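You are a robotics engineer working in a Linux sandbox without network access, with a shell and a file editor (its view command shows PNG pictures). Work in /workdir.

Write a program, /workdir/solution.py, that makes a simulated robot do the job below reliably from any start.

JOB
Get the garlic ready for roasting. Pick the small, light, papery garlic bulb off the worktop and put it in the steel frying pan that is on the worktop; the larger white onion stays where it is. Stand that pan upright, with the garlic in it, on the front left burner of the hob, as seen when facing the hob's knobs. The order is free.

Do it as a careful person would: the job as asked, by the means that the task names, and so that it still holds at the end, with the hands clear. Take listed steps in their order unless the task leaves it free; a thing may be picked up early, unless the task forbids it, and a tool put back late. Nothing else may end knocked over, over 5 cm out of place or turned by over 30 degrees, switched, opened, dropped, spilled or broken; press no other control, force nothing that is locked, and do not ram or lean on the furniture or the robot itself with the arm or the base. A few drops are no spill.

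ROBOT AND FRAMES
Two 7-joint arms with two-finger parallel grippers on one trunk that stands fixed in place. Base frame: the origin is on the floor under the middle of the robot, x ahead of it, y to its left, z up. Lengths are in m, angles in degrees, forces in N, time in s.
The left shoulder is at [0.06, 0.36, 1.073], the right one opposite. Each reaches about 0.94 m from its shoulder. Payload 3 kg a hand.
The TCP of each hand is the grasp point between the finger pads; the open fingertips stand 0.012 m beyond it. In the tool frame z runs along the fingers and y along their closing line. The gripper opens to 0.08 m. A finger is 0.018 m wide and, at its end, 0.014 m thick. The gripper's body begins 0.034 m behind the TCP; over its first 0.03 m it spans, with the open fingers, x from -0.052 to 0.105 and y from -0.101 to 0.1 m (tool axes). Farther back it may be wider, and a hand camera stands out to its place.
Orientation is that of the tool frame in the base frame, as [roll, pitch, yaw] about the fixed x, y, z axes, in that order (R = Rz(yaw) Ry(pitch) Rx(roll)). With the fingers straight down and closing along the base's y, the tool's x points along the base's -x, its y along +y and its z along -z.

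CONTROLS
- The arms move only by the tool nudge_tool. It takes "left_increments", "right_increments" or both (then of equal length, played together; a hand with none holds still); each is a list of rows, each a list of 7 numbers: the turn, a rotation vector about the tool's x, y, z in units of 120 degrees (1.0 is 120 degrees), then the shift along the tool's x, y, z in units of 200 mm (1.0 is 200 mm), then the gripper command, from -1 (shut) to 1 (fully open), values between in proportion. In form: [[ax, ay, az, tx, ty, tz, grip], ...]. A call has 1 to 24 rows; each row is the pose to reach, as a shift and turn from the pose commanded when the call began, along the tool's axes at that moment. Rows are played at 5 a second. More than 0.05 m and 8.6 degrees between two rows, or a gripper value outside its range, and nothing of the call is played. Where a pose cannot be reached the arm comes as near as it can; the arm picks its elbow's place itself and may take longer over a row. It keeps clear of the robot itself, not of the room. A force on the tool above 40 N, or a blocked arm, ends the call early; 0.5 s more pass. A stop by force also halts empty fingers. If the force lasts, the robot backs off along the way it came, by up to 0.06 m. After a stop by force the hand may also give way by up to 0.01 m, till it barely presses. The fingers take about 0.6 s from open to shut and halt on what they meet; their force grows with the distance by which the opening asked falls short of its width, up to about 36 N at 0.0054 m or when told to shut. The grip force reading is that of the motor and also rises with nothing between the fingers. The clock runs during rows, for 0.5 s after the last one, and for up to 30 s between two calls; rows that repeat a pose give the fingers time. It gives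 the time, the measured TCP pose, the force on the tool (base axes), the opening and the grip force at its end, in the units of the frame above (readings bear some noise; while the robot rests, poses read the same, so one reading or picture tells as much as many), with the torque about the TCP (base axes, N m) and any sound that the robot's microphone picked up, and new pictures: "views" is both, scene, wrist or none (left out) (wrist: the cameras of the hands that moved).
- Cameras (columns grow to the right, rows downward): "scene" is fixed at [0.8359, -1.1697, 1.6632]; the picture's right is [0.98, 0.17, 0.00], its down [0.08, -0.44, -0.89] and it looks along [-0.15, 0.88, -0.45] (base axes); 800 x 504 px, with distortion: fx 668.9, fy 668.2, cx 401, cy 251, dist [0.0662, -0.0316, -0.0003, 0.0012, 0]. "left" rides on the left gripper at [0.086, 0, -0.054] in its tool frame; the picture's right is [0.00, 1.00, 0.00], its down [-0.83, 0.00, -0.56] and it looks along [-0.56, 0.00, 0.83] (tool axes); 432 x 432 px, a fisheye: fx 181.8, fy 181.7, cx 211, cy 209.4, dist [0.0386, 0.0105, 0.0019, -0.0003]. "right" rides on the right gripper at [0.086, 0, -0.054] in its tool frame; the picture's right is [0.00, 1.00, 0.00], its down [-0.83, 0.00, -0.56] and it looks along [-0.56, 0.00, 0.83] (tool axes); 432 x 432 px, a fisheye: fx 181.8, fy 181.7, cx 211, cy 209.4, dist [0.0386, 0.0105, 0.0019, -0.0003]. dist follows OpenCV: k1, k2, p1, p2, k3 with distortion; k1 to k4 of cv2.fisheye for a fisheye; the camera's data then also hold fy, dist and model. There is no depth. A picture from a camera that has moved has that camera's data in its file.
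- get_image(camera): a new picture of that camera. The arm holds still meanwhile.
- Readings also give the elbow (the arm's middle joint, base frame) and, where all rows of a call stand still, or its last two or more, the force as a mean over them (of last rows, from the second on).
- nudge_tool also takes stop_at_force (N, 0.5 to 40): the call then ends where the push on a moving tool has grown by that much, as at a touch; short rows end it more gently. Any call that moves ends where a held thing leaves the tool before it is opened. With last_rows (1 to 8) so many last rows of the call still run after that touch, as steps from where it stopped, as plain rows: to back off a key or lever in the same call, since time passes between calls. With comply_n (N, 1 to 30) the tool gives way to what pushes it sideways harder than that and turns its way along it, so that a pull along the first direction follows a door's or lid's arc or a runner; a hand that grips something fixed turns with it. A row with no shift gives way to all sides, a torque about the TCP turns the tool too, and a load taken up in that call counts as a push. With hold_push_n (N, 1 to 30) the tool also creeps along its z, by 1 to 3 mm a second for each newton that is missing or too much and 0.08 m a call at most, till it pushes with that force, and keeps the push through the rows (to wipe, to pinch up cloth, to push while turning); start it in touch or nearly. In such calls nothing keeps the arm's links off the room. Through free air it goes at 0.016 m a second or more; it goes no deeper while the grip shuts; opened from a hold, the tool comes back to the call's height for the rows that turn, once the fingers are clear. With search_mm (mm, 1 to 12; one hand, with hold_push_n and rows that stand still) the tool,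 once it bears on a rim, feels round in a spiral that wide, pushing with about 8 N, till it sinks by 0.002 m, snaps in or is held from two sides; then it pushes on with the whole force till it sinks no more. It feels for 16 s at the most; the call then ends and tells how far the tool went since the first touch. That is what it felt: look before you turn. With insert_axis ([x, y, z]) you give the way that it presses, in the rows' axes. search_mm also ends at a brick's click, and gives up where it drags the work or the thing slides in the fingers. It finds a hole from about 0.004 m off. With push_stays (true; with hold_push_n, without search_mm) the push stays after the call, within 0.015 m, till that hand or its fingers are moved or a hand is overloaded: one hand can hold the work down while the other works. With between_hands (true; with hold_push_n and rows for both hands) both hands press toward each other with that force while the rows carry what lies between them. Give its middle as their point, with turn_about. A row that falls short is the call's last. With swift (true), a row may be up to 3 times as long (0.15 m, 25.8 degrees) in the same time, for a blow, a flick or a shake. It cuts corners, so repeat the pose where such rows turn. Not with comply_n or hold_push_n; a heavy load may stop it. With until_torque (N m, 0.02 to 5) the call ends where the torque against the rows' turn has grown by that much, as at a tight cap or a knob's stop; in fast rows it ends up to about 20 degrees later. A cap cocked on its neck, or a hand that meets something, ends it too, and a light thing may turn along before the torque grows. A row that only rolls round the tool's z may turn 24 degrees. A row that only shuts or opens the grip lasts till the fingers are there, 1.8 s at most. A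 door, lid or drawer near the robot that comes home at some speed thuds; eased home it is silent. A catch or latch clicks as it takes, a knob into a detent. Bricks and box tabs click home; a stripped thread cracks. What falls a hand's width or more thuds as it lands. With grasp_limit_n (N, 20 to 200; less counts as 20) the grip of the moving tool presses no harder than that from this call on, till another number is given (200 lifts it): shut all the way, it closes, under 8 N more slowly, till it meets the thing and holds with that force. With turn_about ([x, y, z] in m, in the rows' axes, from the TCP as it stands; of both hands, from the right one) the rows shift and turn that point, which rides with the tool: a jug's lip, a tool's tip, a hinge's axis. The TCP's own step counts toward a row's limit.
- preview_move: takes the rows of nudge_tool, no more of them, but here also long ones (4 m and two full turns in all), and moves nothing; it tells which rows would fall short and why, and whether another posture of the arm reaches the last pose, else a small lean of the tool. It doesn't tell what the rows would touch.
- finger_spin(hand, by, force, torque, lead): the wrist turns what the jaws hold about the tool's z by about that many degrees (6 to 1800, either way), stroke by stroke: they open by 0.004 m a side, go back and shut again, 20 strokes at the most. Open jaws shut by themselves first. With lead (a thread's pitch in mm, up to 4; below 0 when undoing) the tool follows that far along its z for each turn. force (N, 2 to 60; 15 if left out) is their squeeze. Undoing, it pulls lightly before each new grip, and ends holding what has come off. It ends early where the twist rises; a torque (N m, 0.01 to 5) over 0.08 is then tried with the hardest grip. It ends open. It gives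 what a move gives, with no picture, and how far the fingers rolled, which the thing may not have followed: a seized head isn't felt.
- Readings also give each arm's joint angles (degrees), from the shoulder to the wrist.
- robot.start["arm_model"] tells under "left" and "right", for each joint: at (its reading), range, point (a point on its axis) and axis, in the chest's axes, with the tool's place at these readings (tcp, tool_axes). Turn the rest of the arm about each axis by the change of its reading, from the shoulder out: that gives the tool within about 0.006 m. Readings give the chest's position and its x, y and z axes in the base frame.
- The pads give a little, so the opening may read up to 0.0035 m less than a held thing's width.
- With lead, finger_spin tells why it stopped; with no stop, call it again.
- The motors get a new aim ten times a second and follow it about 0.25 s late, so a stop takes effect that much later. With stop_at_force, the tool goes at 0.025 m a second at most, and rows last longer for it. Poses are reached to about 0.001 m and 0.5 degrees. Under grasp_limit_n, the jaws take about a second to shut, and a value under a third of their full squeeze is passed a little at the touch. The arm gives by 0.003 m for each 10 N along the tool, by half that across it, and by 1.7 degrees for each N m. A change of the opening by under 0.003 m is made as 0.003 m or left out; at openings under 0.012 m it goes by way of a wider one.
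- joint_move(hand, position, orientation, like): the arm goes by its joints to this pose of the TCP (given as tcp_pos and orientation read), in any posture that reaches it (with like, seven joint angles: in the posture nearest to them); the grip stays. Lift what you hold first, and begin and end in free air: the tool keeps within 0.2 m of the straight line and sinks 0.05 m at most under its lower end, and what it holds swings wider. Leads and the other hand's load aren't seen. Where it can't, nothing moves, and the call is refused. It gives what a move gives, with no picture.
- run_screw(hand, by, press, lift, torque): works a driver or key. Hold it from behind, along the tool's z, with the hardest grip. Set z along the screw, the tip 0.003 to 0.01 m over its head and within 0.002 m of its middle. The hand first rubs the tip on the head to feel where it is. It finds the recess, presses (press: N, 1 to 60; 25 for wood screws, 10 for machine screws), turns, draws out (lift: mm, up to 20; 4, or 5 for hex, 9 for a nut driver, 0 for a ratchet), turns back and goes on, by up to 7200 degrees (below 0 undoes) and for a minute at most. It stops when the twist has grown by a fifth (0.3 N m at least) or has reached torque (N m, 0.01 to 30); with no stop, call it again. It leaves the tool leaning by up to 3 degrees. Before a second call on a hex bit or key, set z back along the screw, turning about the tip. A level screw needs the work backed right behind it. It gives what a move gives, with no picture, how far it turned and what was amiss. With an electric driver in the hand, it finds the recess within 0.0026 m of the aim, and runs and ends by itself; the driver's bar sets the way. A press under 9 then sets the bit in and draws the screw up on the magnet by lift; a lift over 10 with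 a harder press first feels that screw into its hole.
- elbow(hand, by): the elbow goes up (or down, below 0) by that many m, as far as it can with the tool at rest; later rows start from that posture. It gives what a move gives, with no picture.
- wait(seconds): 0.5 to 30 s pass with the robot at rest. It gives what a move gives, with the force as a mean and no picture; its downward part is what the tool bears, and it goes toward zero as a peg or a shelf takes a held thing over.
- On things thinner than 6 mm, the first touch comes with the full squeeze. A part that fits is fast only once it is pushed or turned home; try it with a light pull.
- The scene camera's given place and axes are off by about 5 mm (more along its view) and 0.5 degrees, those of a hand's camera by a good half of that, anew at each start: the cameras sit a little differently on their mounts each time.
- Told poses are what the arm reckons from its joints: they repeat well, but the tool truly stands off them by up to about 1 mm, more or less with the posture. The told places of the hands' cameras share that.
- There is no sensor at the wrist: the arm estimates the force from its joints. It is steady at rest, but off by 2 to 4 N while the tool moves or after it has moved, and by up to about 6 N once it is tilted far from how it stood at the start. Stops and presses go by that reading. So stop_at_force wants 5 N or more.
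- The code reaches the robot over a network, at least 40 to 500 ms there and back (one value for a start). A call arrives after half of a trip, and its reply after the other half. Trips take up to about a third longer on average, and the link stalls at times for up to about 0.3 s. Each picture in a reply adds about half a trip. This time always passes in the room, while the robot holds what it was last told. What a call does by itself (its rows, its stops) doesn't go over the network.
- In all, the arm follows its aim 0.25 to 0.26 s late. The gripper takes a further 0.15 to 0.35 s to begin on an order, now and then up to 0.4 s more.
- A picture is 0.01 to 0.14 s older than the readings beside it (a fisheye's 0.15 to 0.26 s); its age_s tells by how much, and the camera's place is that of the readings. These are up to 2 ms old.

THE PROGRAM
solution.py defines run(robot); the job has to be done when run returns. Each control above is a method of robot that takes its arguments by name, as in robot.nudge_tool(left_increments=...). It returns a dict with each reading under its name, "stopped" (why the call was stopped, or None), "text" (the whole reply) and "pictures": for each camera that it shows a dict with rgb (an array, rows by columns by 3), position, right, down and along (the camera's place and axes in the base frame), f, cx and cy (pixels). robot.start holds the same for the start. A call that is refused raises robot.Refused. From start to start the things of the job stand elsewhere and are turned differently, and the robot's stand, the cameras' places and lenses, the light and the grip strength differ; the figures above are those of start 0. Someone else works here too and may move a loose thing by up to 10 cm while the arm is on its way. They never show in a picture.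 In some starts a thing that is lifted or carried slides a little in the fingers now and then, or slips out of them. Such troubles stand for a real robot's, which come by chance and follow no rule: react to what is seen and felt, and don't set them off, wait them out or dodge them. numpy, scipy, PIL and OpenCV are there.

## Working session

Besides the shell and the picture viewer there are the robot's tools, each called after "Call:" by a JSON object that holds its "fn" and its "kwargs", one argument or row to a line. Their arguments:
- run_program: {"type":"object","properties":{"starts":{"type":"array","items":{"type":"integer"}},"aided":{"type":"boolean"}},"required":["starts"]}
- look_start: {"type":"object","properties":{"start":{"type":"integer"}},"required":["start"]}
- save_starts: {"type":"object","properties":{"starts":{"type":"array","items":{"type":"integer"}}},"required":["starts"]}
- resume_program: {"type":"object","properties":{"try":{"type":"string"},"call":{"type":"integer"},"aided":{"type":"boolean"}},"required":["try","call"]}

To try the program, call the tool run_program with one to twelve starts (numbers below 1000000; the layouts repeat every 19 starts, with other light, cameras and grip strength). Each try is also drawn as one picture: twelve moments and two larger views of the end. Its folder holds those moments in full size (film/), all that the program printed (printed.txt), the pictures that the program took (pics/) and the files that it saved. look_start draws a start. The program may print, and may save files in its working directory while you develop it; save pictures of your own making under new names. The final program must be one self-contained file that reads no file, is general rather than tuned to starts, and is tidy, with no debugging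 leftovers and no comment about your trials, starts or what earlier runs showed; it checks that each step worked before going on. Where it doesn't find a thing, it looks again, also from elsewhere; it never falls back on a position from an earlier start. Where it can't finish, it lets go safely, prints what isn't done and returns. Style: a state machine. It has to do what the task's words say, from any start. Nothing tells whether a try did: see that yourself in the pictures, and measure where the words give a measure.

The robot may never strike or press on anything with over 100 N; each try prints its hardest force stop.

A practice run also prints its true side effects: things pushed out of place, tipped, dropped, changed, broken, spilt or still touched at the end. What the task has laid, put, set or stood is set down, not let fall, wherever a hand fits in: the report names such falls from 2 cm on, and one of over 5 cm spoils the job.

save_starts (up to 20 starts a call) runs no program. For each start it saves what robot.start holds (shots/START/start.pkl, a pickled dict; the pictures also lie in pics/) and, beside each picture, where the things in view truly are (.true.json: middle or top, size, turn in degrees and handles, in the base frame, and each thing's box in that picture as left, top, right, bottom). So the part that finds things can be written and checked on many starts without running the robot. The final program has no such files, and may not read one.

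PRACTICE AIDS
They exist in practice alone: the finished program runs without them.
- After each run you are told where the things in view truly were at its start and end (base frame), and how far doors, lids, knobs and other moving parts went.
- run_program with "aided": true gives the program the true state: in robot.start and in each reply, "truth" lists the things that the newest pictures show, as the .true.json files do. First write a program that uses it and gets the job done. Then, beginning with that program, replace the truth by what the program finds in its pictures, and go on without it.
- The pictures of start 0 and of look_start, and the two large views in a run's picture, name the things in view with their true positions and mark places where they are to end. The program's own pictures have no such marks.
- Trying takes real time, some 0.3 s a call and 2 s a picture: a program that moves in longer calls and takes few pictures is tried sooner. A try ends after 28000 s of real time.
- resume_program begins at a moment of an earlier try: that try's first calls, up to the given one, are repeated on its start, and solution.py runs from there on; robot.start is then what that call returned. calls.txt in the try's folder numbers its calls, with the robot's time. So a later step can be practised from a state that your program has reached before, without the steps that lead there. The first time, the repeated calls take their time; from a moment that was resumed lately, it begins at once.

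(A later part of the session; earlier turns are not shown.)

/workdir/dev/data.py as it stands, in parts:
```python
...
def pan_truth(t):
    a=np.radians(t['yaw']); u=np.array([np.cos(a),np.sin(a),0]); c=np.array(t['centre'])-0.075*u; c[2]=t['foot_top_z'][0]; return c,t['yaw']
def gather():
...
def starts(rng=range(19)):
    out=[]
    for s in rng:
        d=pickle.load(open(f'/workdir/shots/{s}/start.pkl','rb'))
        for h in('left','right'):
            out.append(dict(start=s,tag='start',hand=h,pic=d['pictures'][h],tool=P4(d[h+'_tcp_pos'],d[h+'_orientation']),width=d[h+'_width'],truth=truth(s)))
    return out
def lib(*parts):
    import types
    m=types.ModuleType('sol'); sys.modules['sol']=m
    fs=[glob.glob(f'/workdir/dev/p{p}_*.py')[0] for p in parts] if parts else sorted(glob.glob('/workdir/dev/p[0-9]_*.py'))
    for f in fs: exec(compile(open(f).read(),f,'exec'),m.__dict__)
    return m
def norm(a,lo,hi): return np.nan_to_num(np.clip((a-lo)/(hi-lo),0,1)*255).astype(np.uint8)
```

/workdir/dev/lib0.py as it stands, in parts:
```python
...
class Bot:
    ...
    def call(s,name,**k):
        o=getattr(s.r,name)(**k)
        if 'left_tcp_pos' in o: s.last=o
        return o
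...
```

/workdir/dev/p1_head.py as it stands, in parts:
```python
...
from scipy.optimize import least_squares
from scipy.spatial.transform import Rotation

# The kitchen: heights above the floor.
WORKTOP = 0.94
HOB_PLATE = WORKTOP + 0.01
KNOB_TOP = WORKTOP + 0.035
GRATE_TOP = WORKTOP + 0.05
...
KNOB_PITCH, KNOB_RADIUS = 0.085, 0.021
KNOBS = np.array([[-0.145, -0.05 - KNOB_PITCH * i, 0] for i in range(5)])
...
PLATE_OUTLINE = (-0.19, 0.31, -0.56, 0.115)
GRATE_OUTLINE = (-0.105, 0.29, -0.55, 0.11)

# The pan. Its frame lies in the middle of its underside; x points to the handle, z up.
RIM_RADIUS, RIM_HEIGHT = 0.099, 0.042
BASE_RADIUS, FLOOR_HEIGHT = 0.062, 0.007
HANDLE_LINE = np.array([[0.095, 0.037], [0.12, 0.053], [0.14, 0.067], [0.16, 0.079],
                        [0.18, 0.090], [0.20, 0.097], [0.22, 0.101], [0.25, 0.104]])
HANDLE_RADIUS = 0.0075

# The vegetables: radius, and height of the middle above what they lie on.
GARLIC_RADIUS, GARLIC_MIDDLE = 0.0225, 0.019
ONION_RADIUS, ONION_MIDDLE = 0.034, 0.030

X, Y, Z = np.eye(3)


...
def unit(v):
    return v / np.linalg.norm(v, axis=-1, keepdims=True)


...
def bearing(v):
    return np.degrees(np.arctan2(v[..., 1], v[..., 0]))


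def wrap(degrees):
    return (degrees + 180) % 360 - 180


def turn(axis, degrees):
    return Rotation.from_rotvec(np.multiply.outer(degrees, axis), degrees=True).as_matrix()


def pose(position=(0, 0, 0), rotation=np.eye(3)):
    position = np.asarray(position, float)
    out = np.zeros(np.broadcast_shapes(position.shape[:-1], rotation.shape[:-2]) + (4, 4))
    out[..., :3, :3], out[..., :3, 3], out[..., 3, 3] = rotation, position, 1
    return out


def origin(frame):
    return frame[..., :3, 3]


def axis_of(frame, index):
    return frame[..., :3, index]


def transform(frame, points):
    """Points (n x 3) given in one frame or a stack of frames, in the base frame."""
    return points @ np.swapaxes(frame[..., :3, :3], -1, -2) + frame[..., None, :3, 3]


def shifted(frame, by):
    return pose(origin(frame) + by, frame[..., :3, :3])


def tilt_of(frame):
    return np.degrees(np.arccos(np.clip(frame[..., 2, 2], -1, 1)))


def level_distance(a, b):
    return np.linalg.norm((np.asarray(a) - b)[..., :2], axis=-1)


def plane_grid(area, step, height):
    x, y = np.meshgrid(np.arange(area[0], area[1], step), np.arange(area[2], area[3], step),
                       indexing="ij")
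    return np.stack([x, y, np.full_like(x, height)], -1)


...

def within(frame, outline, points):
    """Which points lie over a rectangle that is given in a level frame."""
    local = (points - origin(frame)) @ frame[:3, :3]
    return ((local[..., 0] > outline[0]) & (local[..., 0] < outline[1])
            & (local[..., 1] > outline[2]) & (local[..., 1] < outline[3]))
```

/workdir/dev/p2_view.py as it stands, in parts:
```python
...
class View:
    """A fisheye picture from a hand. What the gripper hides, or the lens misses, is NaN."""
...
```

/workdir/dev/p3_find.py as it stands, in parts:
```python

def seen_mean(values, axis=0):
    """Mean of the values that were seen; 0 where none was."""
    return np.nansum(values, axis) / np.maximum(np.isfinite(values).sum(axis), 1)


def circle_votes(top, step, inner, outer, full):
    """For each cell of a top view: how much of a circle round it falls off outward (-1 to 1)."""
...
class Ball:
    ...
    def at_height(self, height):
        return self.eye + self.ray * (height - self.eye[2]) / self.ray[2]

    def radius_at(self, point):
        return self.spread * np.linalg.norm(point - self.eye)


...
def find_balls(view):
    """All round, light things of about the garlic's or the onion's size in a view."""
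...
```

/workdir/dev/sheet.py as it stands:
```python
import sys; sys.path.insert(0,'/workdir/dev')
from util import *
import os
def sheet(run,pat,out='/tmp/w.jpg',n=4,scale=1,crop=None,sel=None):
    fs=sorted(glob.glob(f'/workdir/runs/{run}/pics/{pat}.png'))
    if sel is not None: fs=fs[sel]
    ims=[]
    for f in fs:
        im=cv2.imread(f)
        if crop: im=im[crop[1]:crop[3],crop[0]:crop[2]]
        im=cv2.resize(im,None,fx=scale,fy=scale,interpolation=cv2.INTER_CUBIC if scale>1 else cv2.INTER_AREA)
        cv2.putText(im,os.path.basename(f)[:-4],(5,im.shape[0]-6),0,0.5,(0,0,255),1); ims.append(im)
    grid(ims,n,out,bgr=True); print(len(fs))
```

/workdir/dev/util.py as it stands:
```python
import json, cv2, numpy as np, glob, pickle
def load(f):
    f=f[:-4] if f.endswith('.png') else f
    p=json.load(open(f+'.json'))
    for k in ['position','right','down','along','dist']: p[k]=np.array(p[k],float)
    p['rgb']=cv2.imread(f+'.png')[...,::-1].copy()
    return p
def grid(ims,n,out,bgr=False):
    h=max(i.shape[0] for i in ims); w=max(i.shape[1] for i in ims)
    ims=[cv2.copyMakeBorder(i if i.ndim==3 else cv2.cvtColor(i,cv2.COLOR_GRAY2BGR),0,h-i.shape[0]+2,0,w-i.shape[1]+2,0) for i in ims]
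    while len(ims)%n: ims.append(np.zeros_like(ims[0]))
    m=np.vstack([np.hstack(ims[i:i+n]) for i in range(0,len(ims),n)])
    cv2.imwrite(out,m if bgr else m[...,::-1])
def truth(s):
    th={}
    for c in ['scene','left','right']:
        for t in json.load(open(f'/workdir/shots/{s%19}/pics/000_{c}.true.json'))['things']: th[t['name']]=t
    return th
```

```bash
cd /workdir/dev
python3 - <<'E'
import re
s=open('p1_head.py').read()
s=s.replace('''GRATE_OUTLINE = (-0.105, 0.29, -0.55, 0.11)
''','''GRATE_OUTLINE = (-0.105, 0.29, -0.55, 0.11)
OPEN_WORKTOP = (-0.215, 0.18, -0.6, 1.0)  # from the front edge to the dish rack
BACK_STRIP = 0.135  # left of the hob, tall things stand behind this line
''')
s=s.replace('''# The vegetables: radius, and height of the middle above what they lie on.
GARLIC_RADIUS, GARLIC_MIDDLE = 0.0225, 0.019
ONION_RADIUS, ONION_MIDDLE = 0.034, 0.030
''','''# The vegetables: radius, height of the middle above what they lie on, and tint.
GARLIC_RADIUS, GARLIC_MIDDLE, GARLIC_PINKNESS = 0.0225, 0.019, 0.018
ONION_RADIUS, ONION_MIDDLE, ONION_PINKNESS = 0.034, 0.030, -0.06
''')
s=s.replace('''def within(frame, outline, points):
    """Which points lie over a rectangle that is given in a level frame."""
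    local = (points - origin(frame)) @ frame[:3, :3]
    return ((local[..., 0] > outline[0]) & (local[..., 0] < outline[1])
            & (local[..., 1] > outline[2]) & (local[..., 1] < outline[3]))
''','''def within(frame, outline, points, margin=0.0):
    """Which points lie over a rectangle that is given in a level frame."""
    x, y, _ = coordinates(frame, points)
    return ((x > outline[0] - margin) & (x < outline[1] + margin)
            & (y > outline[2] - margin) & (y < outline[3] + margin))
''')
s=s.replace('''def shifted(frame, by):''','''def coordinates(frame, points):
    """The x, y and z of base-frame points in another frame."""
    return np.moveaxis((points - origin(frame)) @ frame[:3, :3], -1, 0)


def shifted(frame, by):''')
open('p1_head.py','w').write(s)
s=open('p3_find.py').read()
s=s.replace('''def seen_mean(values, axis=0):
    """Mean of the values that were seen; 0 where none was."""
    return np.nansum(values, axis) / np.maximum(np.isfinite(values).sum(axis), 1)


''','')
open('p3_find.py','w').write(s)
E
cat > p4_scene.py <<'E'


# ------------------------------------------------------------------------- the worktop

@dataclass
class Scene:
    """What is known of the worktop: poses of hob and pan, middles of garlic and onion."""
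    hob: np.ndarray = None
    pan: np.ndarray = None
    garlic: np.ndarray = None
    onion: np.ndarray = None

    def in_pan(self, point):
        if self.pan is None:
            return False
        x, y, z = coordinates(self.pan, point)
        return np.hypot(x, y) < BASE_RADIUS + 0.01 and 0 < z < RIM_HEIGHT

    def pan_on_burner(self):
        return (level_distance(origin(self.pan), origin(self.hob)) < 0.02
                and abs(self.pan[2, 3] - GRATE_TOP) < 0.01 and tilt_of(self.pan) < 5)

    def resting_place(self, ball, middle):
        """Where a ball's middle is, given that it lies in the pan, on the hob or on the worktop."""
        if self.pan is not None:
            place = ball.at_height(self.pan[2, 3] + FLOOR_HEIGHT + middle)
            if self.in_pan(place):
                return place
        place = ball.at_height(HOB_PLATE + middle)
        return place if within(self.hob, PLATE_OUTLINE, place) else ball.at_height(WORKTOP + middle)

    def best_match(self, balls, radius, middle, pinkness):
        """The place of the ball that is most like a vegetable; None if none is much like it."""
        knobs = transform(self.hob, KNOBS)
        best, best_score = None, 0.75
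        for ball in balls:
            place = self.resting_place(ball, middle)
            score = (ball.quality - 0.1 * np.linalg.norm(place - ball.eye)
                     - 2 * max(abs(np.log(ball.radius_at(place) / radius)) - 0.1, 0)
                     - 10 * max(abs(ball.pinkness - pinkness) - 0.02, 0))
            if (score > best_score and within(self.hob, OPEN_WORKTOP, place)
                    and level_distance(knobs, place).min() > KNOB_RADIUS + 0.01):
                best, best_score = place, score
        return best

    def find_vegetables(self, views):
        """Look for both. An onion that is out of sight is taken to be where it was last seen."""
        balls = [ball for view in views for ball in find_balls(view)]
        self.garlic = self.best_match(balls, GARLIC_RADIUS, GARLIC_MIDDLE, GARLIC_PINKNESS)
        onion = self.best_match(balls, ONION_RADIUS, ONION_MIDDLE, ONION_PINKNESS)
        if onion is not None:
            self.onion = onion

    def height(self, points, margin):
        """The top of what stands under each point; things count as wider by the margin."""
        tops = [np.full(points.shape[:-1], WORKTOP),
                KNOB_TOP * within(self.hob, PLATE_OUTLINE, points, margin),
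                GRATE_TOP * within(self.hob, GRATE_OUTLINE, points, margin)]
        for place, radius, middle in ((self.garlic, GARLIC_RADIUS, GARLIC_MIDDLE),
                                      (self.onion, ONION_RADIUS, ONION_MIDDLE)):
            if place is not None:
                dome = 1 - (level_distance(points, place) / (radius + margin)) ** 2
                tops.append((place[2] + middle * np.sqrt(abs(dome))) * (dome > 0))
        if self.pan is not None:
            x, y, z = coordinates(self.pan, points)
            out, base = np.hypot(x, y), points[..., 2] - z
            bowl = np.interp(out, [BASE_RADIUS, RIM_RADIUS], [FLOOR_HEIGHT, RIM_HEIGHT])
            handle = np.interp(x, *HANDLE_LINE.T) + HANDLE_RADIUS
            tops.append((base + bowl) * (out < RIM_RADIUS + margin))
            tops.append((base + handle) * within(self.pan, HANDLE_OUTLINE, points, margin))
        return np.max(tops, axis=0)

    def headroom(self, tools, shape, margin=0.01):
        """For each pose of a tool: how far its shape stays above everything."""
        points = transform(tools, shape)
        return np.min(points[..., 2] - self.height(points, margin), axis=-1)

    def overreach(self, tools, shape):
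        """For each pose of a tool: how far its shape reaches into the worktop's back strip."""
        x, y, _ = coordinates(self.hob, transform(tools, shape))
        return np.max(np.maximum(x - BACK_STRIP, 0) * (y > PLATE_OUTLINE[3]), axis=-1)
E
sed -i 's/^HANDLE_RADIUS = 0.0075$/HANDLE_RADIUS = 0.0075\nHANDLE_OUTLINE = (0.10, 0.26, -0.012, 0.012)/' p1_head.py
cat > t_cls.py <<'E'
from data import *
S=lib(1,2,3,4); D=gather()+starts()
bad=0;errs=[];on={}
for e in D:
    v=S.View(e['pic'],e['tool'],e['width']); T=e['truth']; g=np.array(T['garlic']['centre']); bu=np.array(T['front left burner']['top'])
    c,y=pan_truth(T['steel frying pan'])
    sc=S.Scene(S.pose([*bu[:2],0]),S.pose(c,S.turn(S.Z,y)))
    sc.find_vegetables([v])
    if sc.onion is not None: on.setdefault(e['start']%19,[]).append(sc.onion[:2])
    if sc.garlic is None:
        if e['hand']=='left' or e['tag']=='survey': print('miss',e['start'],e['tag'],e['hand'],round(np.linalg.norm(g-v.eye),2))
    elif np.linalg.norm(sc.garlic-g)>0.02: print('FALSE',e['start'],e['tag'],e['hand'],np.round(sc.garlic-bu,3))
    else: errs.append(np.linalg.norm(sc.garlic-g))
print(len(errs),np.percentile(errs,[50,100]))
for s in sorted(on): print(s,len(on[s]),np.round(np.median(on[s],0),3),np.round(np.ptp(on[s],axis=0).max(),3),end=' | ')
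E
python3 t_cls.py; ls ../runs/005_start3 ../runs/005_start3/pics | head -70; python3 -c "
from sheet import *
sheet('005_start3','*t',n=4,scale=0.8)"
```

```text
miss 19 survey right 0.73
miss 19 pan left 0.27
miss 20 survey right 0.71
miss 23 survey right 0.65
miss 24 survey right 0.79
miss 24 pan left 0.32
miss 25 survey right 0.63
miss 26 survey right 0.64
miss 28 survey right 0.62
miss 28 pan left 0.33
miss 31 survey right 0.5
63 [0.00456456 0.01107173]
0 3 [0.737 0.512] 0.013 | 1 4 [0.788 0.534] 0.012 | 2 2 [0.787 0.616] 0.015 | 3 2 [0.738 0.431] 0.001 | 4 3 [0.839 0.451] 0.002 | 5 2 [0.795 0.598] 0.008 | 6 4 [0.735 0.538] 0.007 | 7 2 [0.732 0.611] 0.01 | 8 1 [0.788 0.386] 0.0 | 9 3 [0.783 0.337] 0.003 | 10 1 [0.737 0.453] 0.0 | 11 1 [0.788 0.448] 0.0 | 12 3 [0.789 0.315] 0.002 | 13 4 [0.736 0.356] 0.01 | 14 1 [0.834 0.528] 0.0 | 15 2 [0.784 0.416] 0.008 | 16 2 [0.785 0.552] 0.006 | 17 1 [0.781 0.613] 0.0 | 18 2 [0.783 0.455] 0.003 | ../runs/005_start3:
calls.txt
film
film.png
pics
printed.txt
solution.py

../runs/005_start3/pics:
025_left.json
025_left.png
025_scene.json
025_scene.png
031_right.json
031_right.png
032_right.json
032_right.png
032_scene.json
032_scene.png
033_right.json
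033_right.png
035_right.json
035_right.png
039_right.json
039_right.png
041_right.json
041_right.png
041_scene.json
041_scene.png
042_right.json
042_right.png
045_right.json
045_right.png
048_right.json
048_right.png
050_right.json
050_right.png
050_scene.json
050_scene.png
051_right.json
051_right.png
053_right.json
053_right.png
13
```

View /tmp/w.jpg

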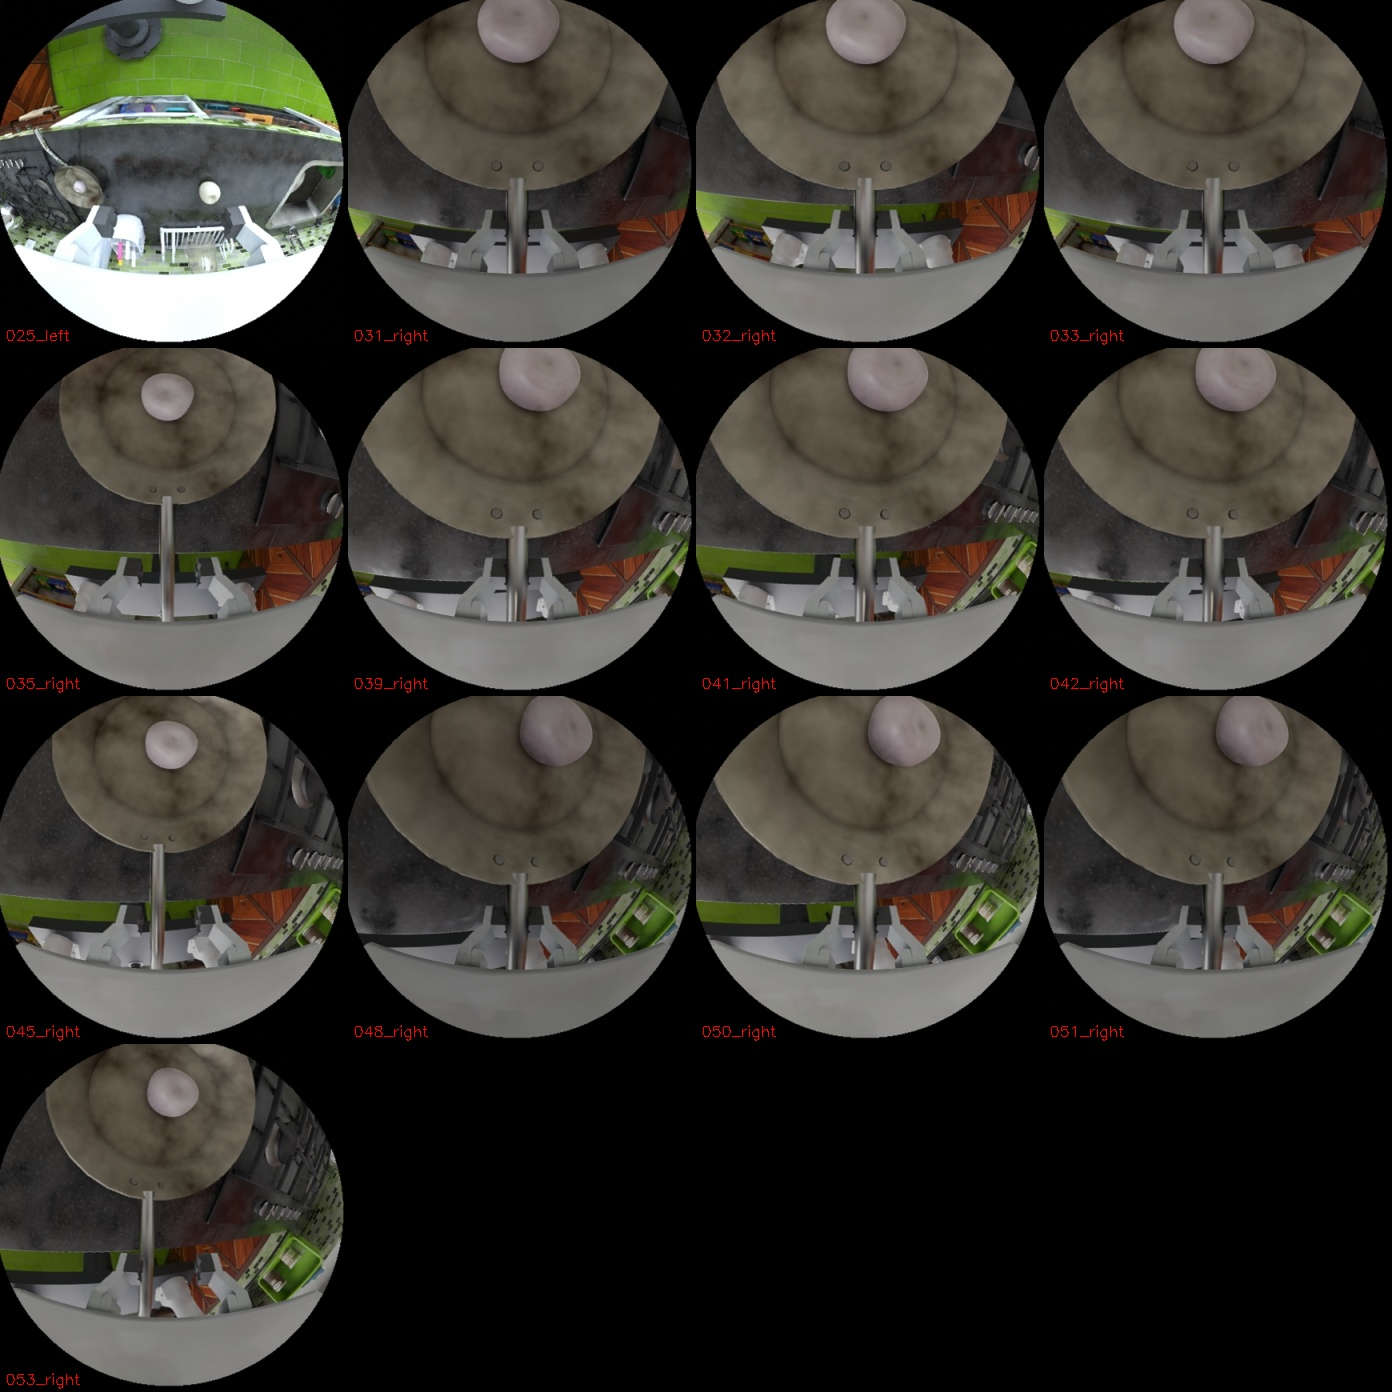

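```bash
cd /workdir/dev
cat > p5_arm.py <<'E'


# -------------------------------------------------------------------------------- arms

class Setback(Exception):
    """A step has not worked."""


def gripper_shape(opening):
    """Points on the undersides of the fingers, the body and the camera, in the tool's frame."""
    fingers = [[x, side * (opening / 2 + y), z] for side in (-1, 1) for x in (-0.009, 0.009)
               for y, z in ((0, 0.012), (0.014, 0.012), (0.02, -0.005), (0.028, -0.02))]
    body = plane_grid((-0.033, 0.034, -0.1, 0.101), 0.0166, -0.034)
    camera = plane_grid((-0.052, 0.106, -0.035, 0.036), 0.0174, -0.034)
    return np.vstack([fingers, body.reshape(-1, 3), camera.reshape(-1, 3)])


def backed_off(tool, distance):
    """The tool's pose, drawn back along its fingers."""
    return tool @ pose(-np.multiply.outer(distance, Z))


def blend(start, goal, about=0.0):
    """Poses on the straight way between two. Of the turns about the vertical that lead there,
    the one nearest to the given angle is taken."""
    change = goal[:3, :3] @ start[:3, :3].T
    yaw = np.degrees(np.arctan2(change[1, 0] - change[0, 1], change[0, 0] + change[1, 1]))
    yaw = about + wrap(yaw - about)
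    tip = Rotation.from_matrix(turn(Z, -yaw) @ change).as_rotvec(degrees=True)
    way = origin(goal) - origin(start)
    parts = np.linspace(0, 1, 2 + int(max(np.linalg.norm(way) / 0.015, abs(yaw) / 5)))
    return pose(origin(start) + parts[:, None] * way,
                turn(Z, parts * yaw) @ turn(tip, parts) @ start[:3, :3])


def progress(poses, pace):
    """How many rows it takes to get to each pose, at a pace in m and degrees a row."""
    turns = Rotation.from_matrix(poses[:, :3, :3])
    rows = np.maximum(np.linalg.norm(np.diff(origin(poses), axis=0), axis=1) / pace[0],
                      np.degrees((turns[:-1].inv() * turns[1:]).magnitude()) / pace[1])
    return np.concatenate([[0], np.cumsum(rows + 1e-6)])


def poses_at(poses, marks, wanted):
    """Interpolate between poses that lie at the given marks."""
    wanted = np.clip(wanted, marks[0], marks[-1])
    places = np.stack([np.interp(wanted, marks, values) for values in origin(poses).T], -1)
    return pose(places, Slerp(marks, Rotation.from_matrix(poses[:, :3, :3]))(wanted).as_matrix())


class Arm:
    """One arm with its gripper and camera."""

    def __init__(self, robot, side):
        self.robot, self.side = robot, side
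        self.sign = 1 if side == "left" else -1
        self.shoulder = robot.start["chest position"] + SHOULDER * [1, self.sign, 1]
        self._read(robot.start)
        self.opening = self.width

    def _read(self, reply):
        angles = reply[f"{self.side}_orientation"]
        self.tool = pose(reply[f"{self.side}_tcp_pos"],
                         Rotation.from_euler("xyz", angles, degrees=True).as_matrix())
        self.width = reply[f"{self.side}_width"]

    def _rows(self, poses):
        change = np.linalg.inv(self.tool) @ poses
        turns = Rotation.from_matrix(change[:, :3, :3]).as_rotvec(degrees=True)
        grip = np.full((len(poses), 1), min(2 * self.opening / WIDE_OPEN - 1, 1))
        rows = np.hstack([turns / 120, origin(change) / 0.2, grip])
        return {f"{self.side}_increments": rows.tolist()}

    def _play(self, poses, **options):
        reply = self.robot.nudge_tool(**self._rows(poses), **options)
        self._read(reply)
        return reply["stopped"]

    def _follow(self, poses, pace, **options):
        """Go through the poses, easing in and out of each call. Returns what stopped it."""
        poses = np.concatenate([[self.tool], poses])
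        marks = progress(poses, pace)
        ends = np.linspace(0, marks[-1], int(np.ceil(marks[-1] / 15)) + 1)
        for begin, end in zip(ends, ends[1:]):
            count = int((end - begin) * np.pi / 2) + 1
            eased = (1 - np.cos(np.pi * np.arange(1, count + 1) / count)) / 2
            stopped = self._play(poses_at(poses, marks, begin + eased * (end - begin)), **options)
            if stopped:
                return stopped
        return None

    def move(self, poses, pace, **options):
        """Go through the poses, and make sure that the last one was reached."""
        stopped = self._follow(poses, pace, **options)
        if stopped or not self.is_at(poses[-1]):
            raise Setback(stopped or f"the {self.side} hand fell short")

    def lower(self, depth, force):
        """Go down slowly till something pushes back, by this depth at the most."""
        self._follow([shifted(self.tool, -depth * Z)], CREEPING, stop_at_force=force)

    def set_fingers(self, opening, **options):
        self.opening = opening
        self._play(np.array([self.tool] * 3), **options)

    def look(self):
        picture = self.robot.get_image(camera=self.side)["pictures"][self.side]
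        return View(picture, self.tool, self.width)

    def is_at(self, tool):
        return progress(np.array([self.tool, tool]), (0.006, 3))[-1] < 1

    def holds(self, widths):
        return self.opening == 0 and widths[0] < self.width < widths[1]

    def posture(self, tools):
        """With the elbow up: the distance from shoulder to wrist, and the last joint's angle
        from the middle of its range."""
        along = axis_of(tools, 2)
        out = origin(tools) - WRIST_BACK * along - self.shoulder
        across = unit(out - np.sum(out * along, -1, keepdims=True) * along)
        twist = np.degrees(np.arctan2(-np.sum(across * axis_of(tools, 1), -1),
                                      -np.sum(across * axis_of(tools, 0), -1)))
        return np.linalg.norm(out - WRIST_ASIDE * across, axis=-1), wrap(twist + 45 * self.sign)

    def slack(self, tools):
        """How easily each pose is reached: 1 with ease, 0 barely, below 0 not at all."""
        stretch, twist = self.posture(tools)
        return np.minimum(np.minimum((MOST_STRETCH - stretch) / 0.04,
                                     (MOST_TWIST - abs(twist)) / 20), 1)

    def line(self, start, goal):
        """Tool poses on the straight way, turning the way that the last joint allows."""
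        tools = np.array([start, goal])
        twists, bearings = self.posture(tools)[1], bearing(origin(tools) - self.shoulder)
        return blend(start, goal, twists[1] - twists[0] + bearings[1] - bearings[0])

    def can_follow(self, poses):
        """Whether the robot itself thinks that the arm gets through these poses."""
        marks = progress(poses, BRISK)
        samples = poses_at(poses, marks, np.linspace(0, marks[-1], 25)[1:])
        reply = self.robot.preview_move(**self._rows(samples))
        return f"{self.side} hand would fall short" not in reply
E
python3 - <<'E'
s=open('/workdir/dev/p1_head.py').read()
s=s.replace("from scipy.spatial.transform import Rotation\n","from scipy.spatial.transform import Rotation, Slerp\n")
s=s.replace('''X, Y, Z = np.eye(3)
''','''# The arms. The wrist lies behind the TCP and beside the tool's axis.
SHOULDER = np.array([0.06, 0.36, 0])  # the left one, from the chest
WRIST_BACK, WRIST_ASIDE = 0.207, 0.088
MOST_STRETCH, MOST_TWIST = 0.712, 160
WIDE_OPEN = 0.08
FINGERS_DOWN = np.diag([-1.0, 1.0, -1.0])

# Paces, in m and degrees a row.
BRISK, GENTLE, CREEPING = (0.04, 8), (0.02, 4), (0.002, 1)

X, Y, Z = np.eye(3)
''')
open('/workdir/dev/p1_head.py','w').write(s)
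E
cat > t_arm.py <<'E'
from data import *
S=lib(1,2,3,4,5)
class R: pass
for s in (0,5,11):
    r=R(); r.start=pickle.load(open(f'/workdir/shots/{s}/start.pkl','rb'))
    for h in('left','right'):
        a=S.Arm(r,h); print(h,a.shoulder,a.posture(a.tool),r.start[h+'_joint angles'],r.start['arm_model'][h]['range'][6])
        t=S.pose(S.origin(a.tool),S.turn(S.Z,30)@a.tool[:3,:3]); print(a.posture(t))
print(S.gripper_shape(0.08).max(0),S.gripper_shape(0.08).min(0),len(S.gripper_shape(0.08)))
E
python3 t_arm.py; cat exp4.py; grep -n "preview" ../runs/*/calls.txt | head -3
```

```text
left [0.0601 0.36   1.073 ] (np.float64(0.5849112064378167), np.float64(63.9220803182954)) [8.6, -24.0, 7.1, 98.3, 2.9, 105.4, 15.8] [-209.0, 119.0]
(np.float64(0.5850467504587691), np.float64(93.9443583970193))
right [ 0.0601 -0.36    1.073 ] (np.float64(0.5984124491073172), np.float64(-72.51482980551502)) [16.6, -14.7, 8.7, 94.5, 2.2, 100.0, 25.6] [-209.0, 119.0]
(np.float64(0.5983740202763984), np.float64(-42.544632000793854))
left [0.0599 0.3598 1.073 ] (np.float64(0.55722296531141), np.float64(51.30802253704712)) [1.6, -20.0, 3.7, 105.6, 1.2, 94.4, 5.2] [-209.0, 119.0]
(np.float64(0.5573892005967812), np.float64(81.31794303122183))
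right [ 0.0599 -0.3602  1.073 ] (np.float64(0.6039266688608951), np.float64(-74.32996592816257)) [18.1, -12.5, 9.2, 92.9, 2.0, 99.4, 27.5] [-209.0, 119.0]
(np.float64(0.6039266688608951), np.float64(-44.32996592816258))
left [0.06   0.3602 1.0729] (np.float64(0.5607101943367557), np.float64(59.01073479252807)) [4.7, -15.6, 7.8, 104.8, 2.1, 90.7, 12.2] [-209.0, 119.0]
(np.float64(0.5607101943367557), np.float64(89.01073479252807))
right [ 0.06   -0.3598  1.0729] (np.float64(0.587928179484845), np.float64(-62.63868022285007)) [6.4, -17.5, 8.8, 97.4, 2.7, 99.9, 15.2] [-209.0, 119.0]
(np.float64(0.587928179484845), np.float64(-32.63868022285007))
[0.1046 0.0992 0.012 ] [-0.052 -0.1   -0.034] 131
def tp(o):
    for t in o['truth']:
        if t['name'] in('steel frying pan',): print('     ',t['name'],t['centre'],t['yaw'],t['tilt'],t['foot_top_z'])
def run(robot):
    b=Bot(robot); h='right'
    c=np.array([0.729,-0.019,0]); u=np.array([-1.,0,0])
    b.move(h,[0.55,-0.15,1.2],down(90))
    ax=unit(u*np.cos(np.radians(34))+[0,0,np.sin(np.radians(34))])
    p=c+0.122*u+[0,0,0.994]
    for k,roll in enumerate([0,15,30]):
        R=Rot.from_rotvec(ax*np.radians(roll)).as_matrix()@down(180,-6)
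        print('roll',roll,R[:,2])
        b.move(h,p+[0,0,0.05],R,grip=0.0)
        if k==0:
            o=robot.preview_move(right_increments=[[0,0,-0.3,0,0,0,0],[0,0,-0.6,0,0,0,0],[0,0,-0.7,0,0,0,0],[0,0,0,1.5,0,0,0],[0,0,0,0,0,0,0]]); print({a:c for a,c in o.items() if a!='truth'})
        b.move(h,p,R,step=0.01); b.show(h)
        o=b.move(h,grip=-1,hold=4,views='wrist'); b.show(h); tp(o)
        o=b.move(h,p+[0,0,0.05],R,step=0.01,hold=3,views='both'); b.show(h); tp(o)
        o=b.move(h,p+[0,0,0.0],R,step=0.005,stop_at_force=12,views='wrist'); b.show(h); tp(o)
        o=b.move(h,grip=0,hold=3); b.show(h)
        o=b.move(h,p+[0,0,0.05],views='wrist'); tp(o)
../runs/005_start3/calls.txt:21:21 48.4 s preview_move
```

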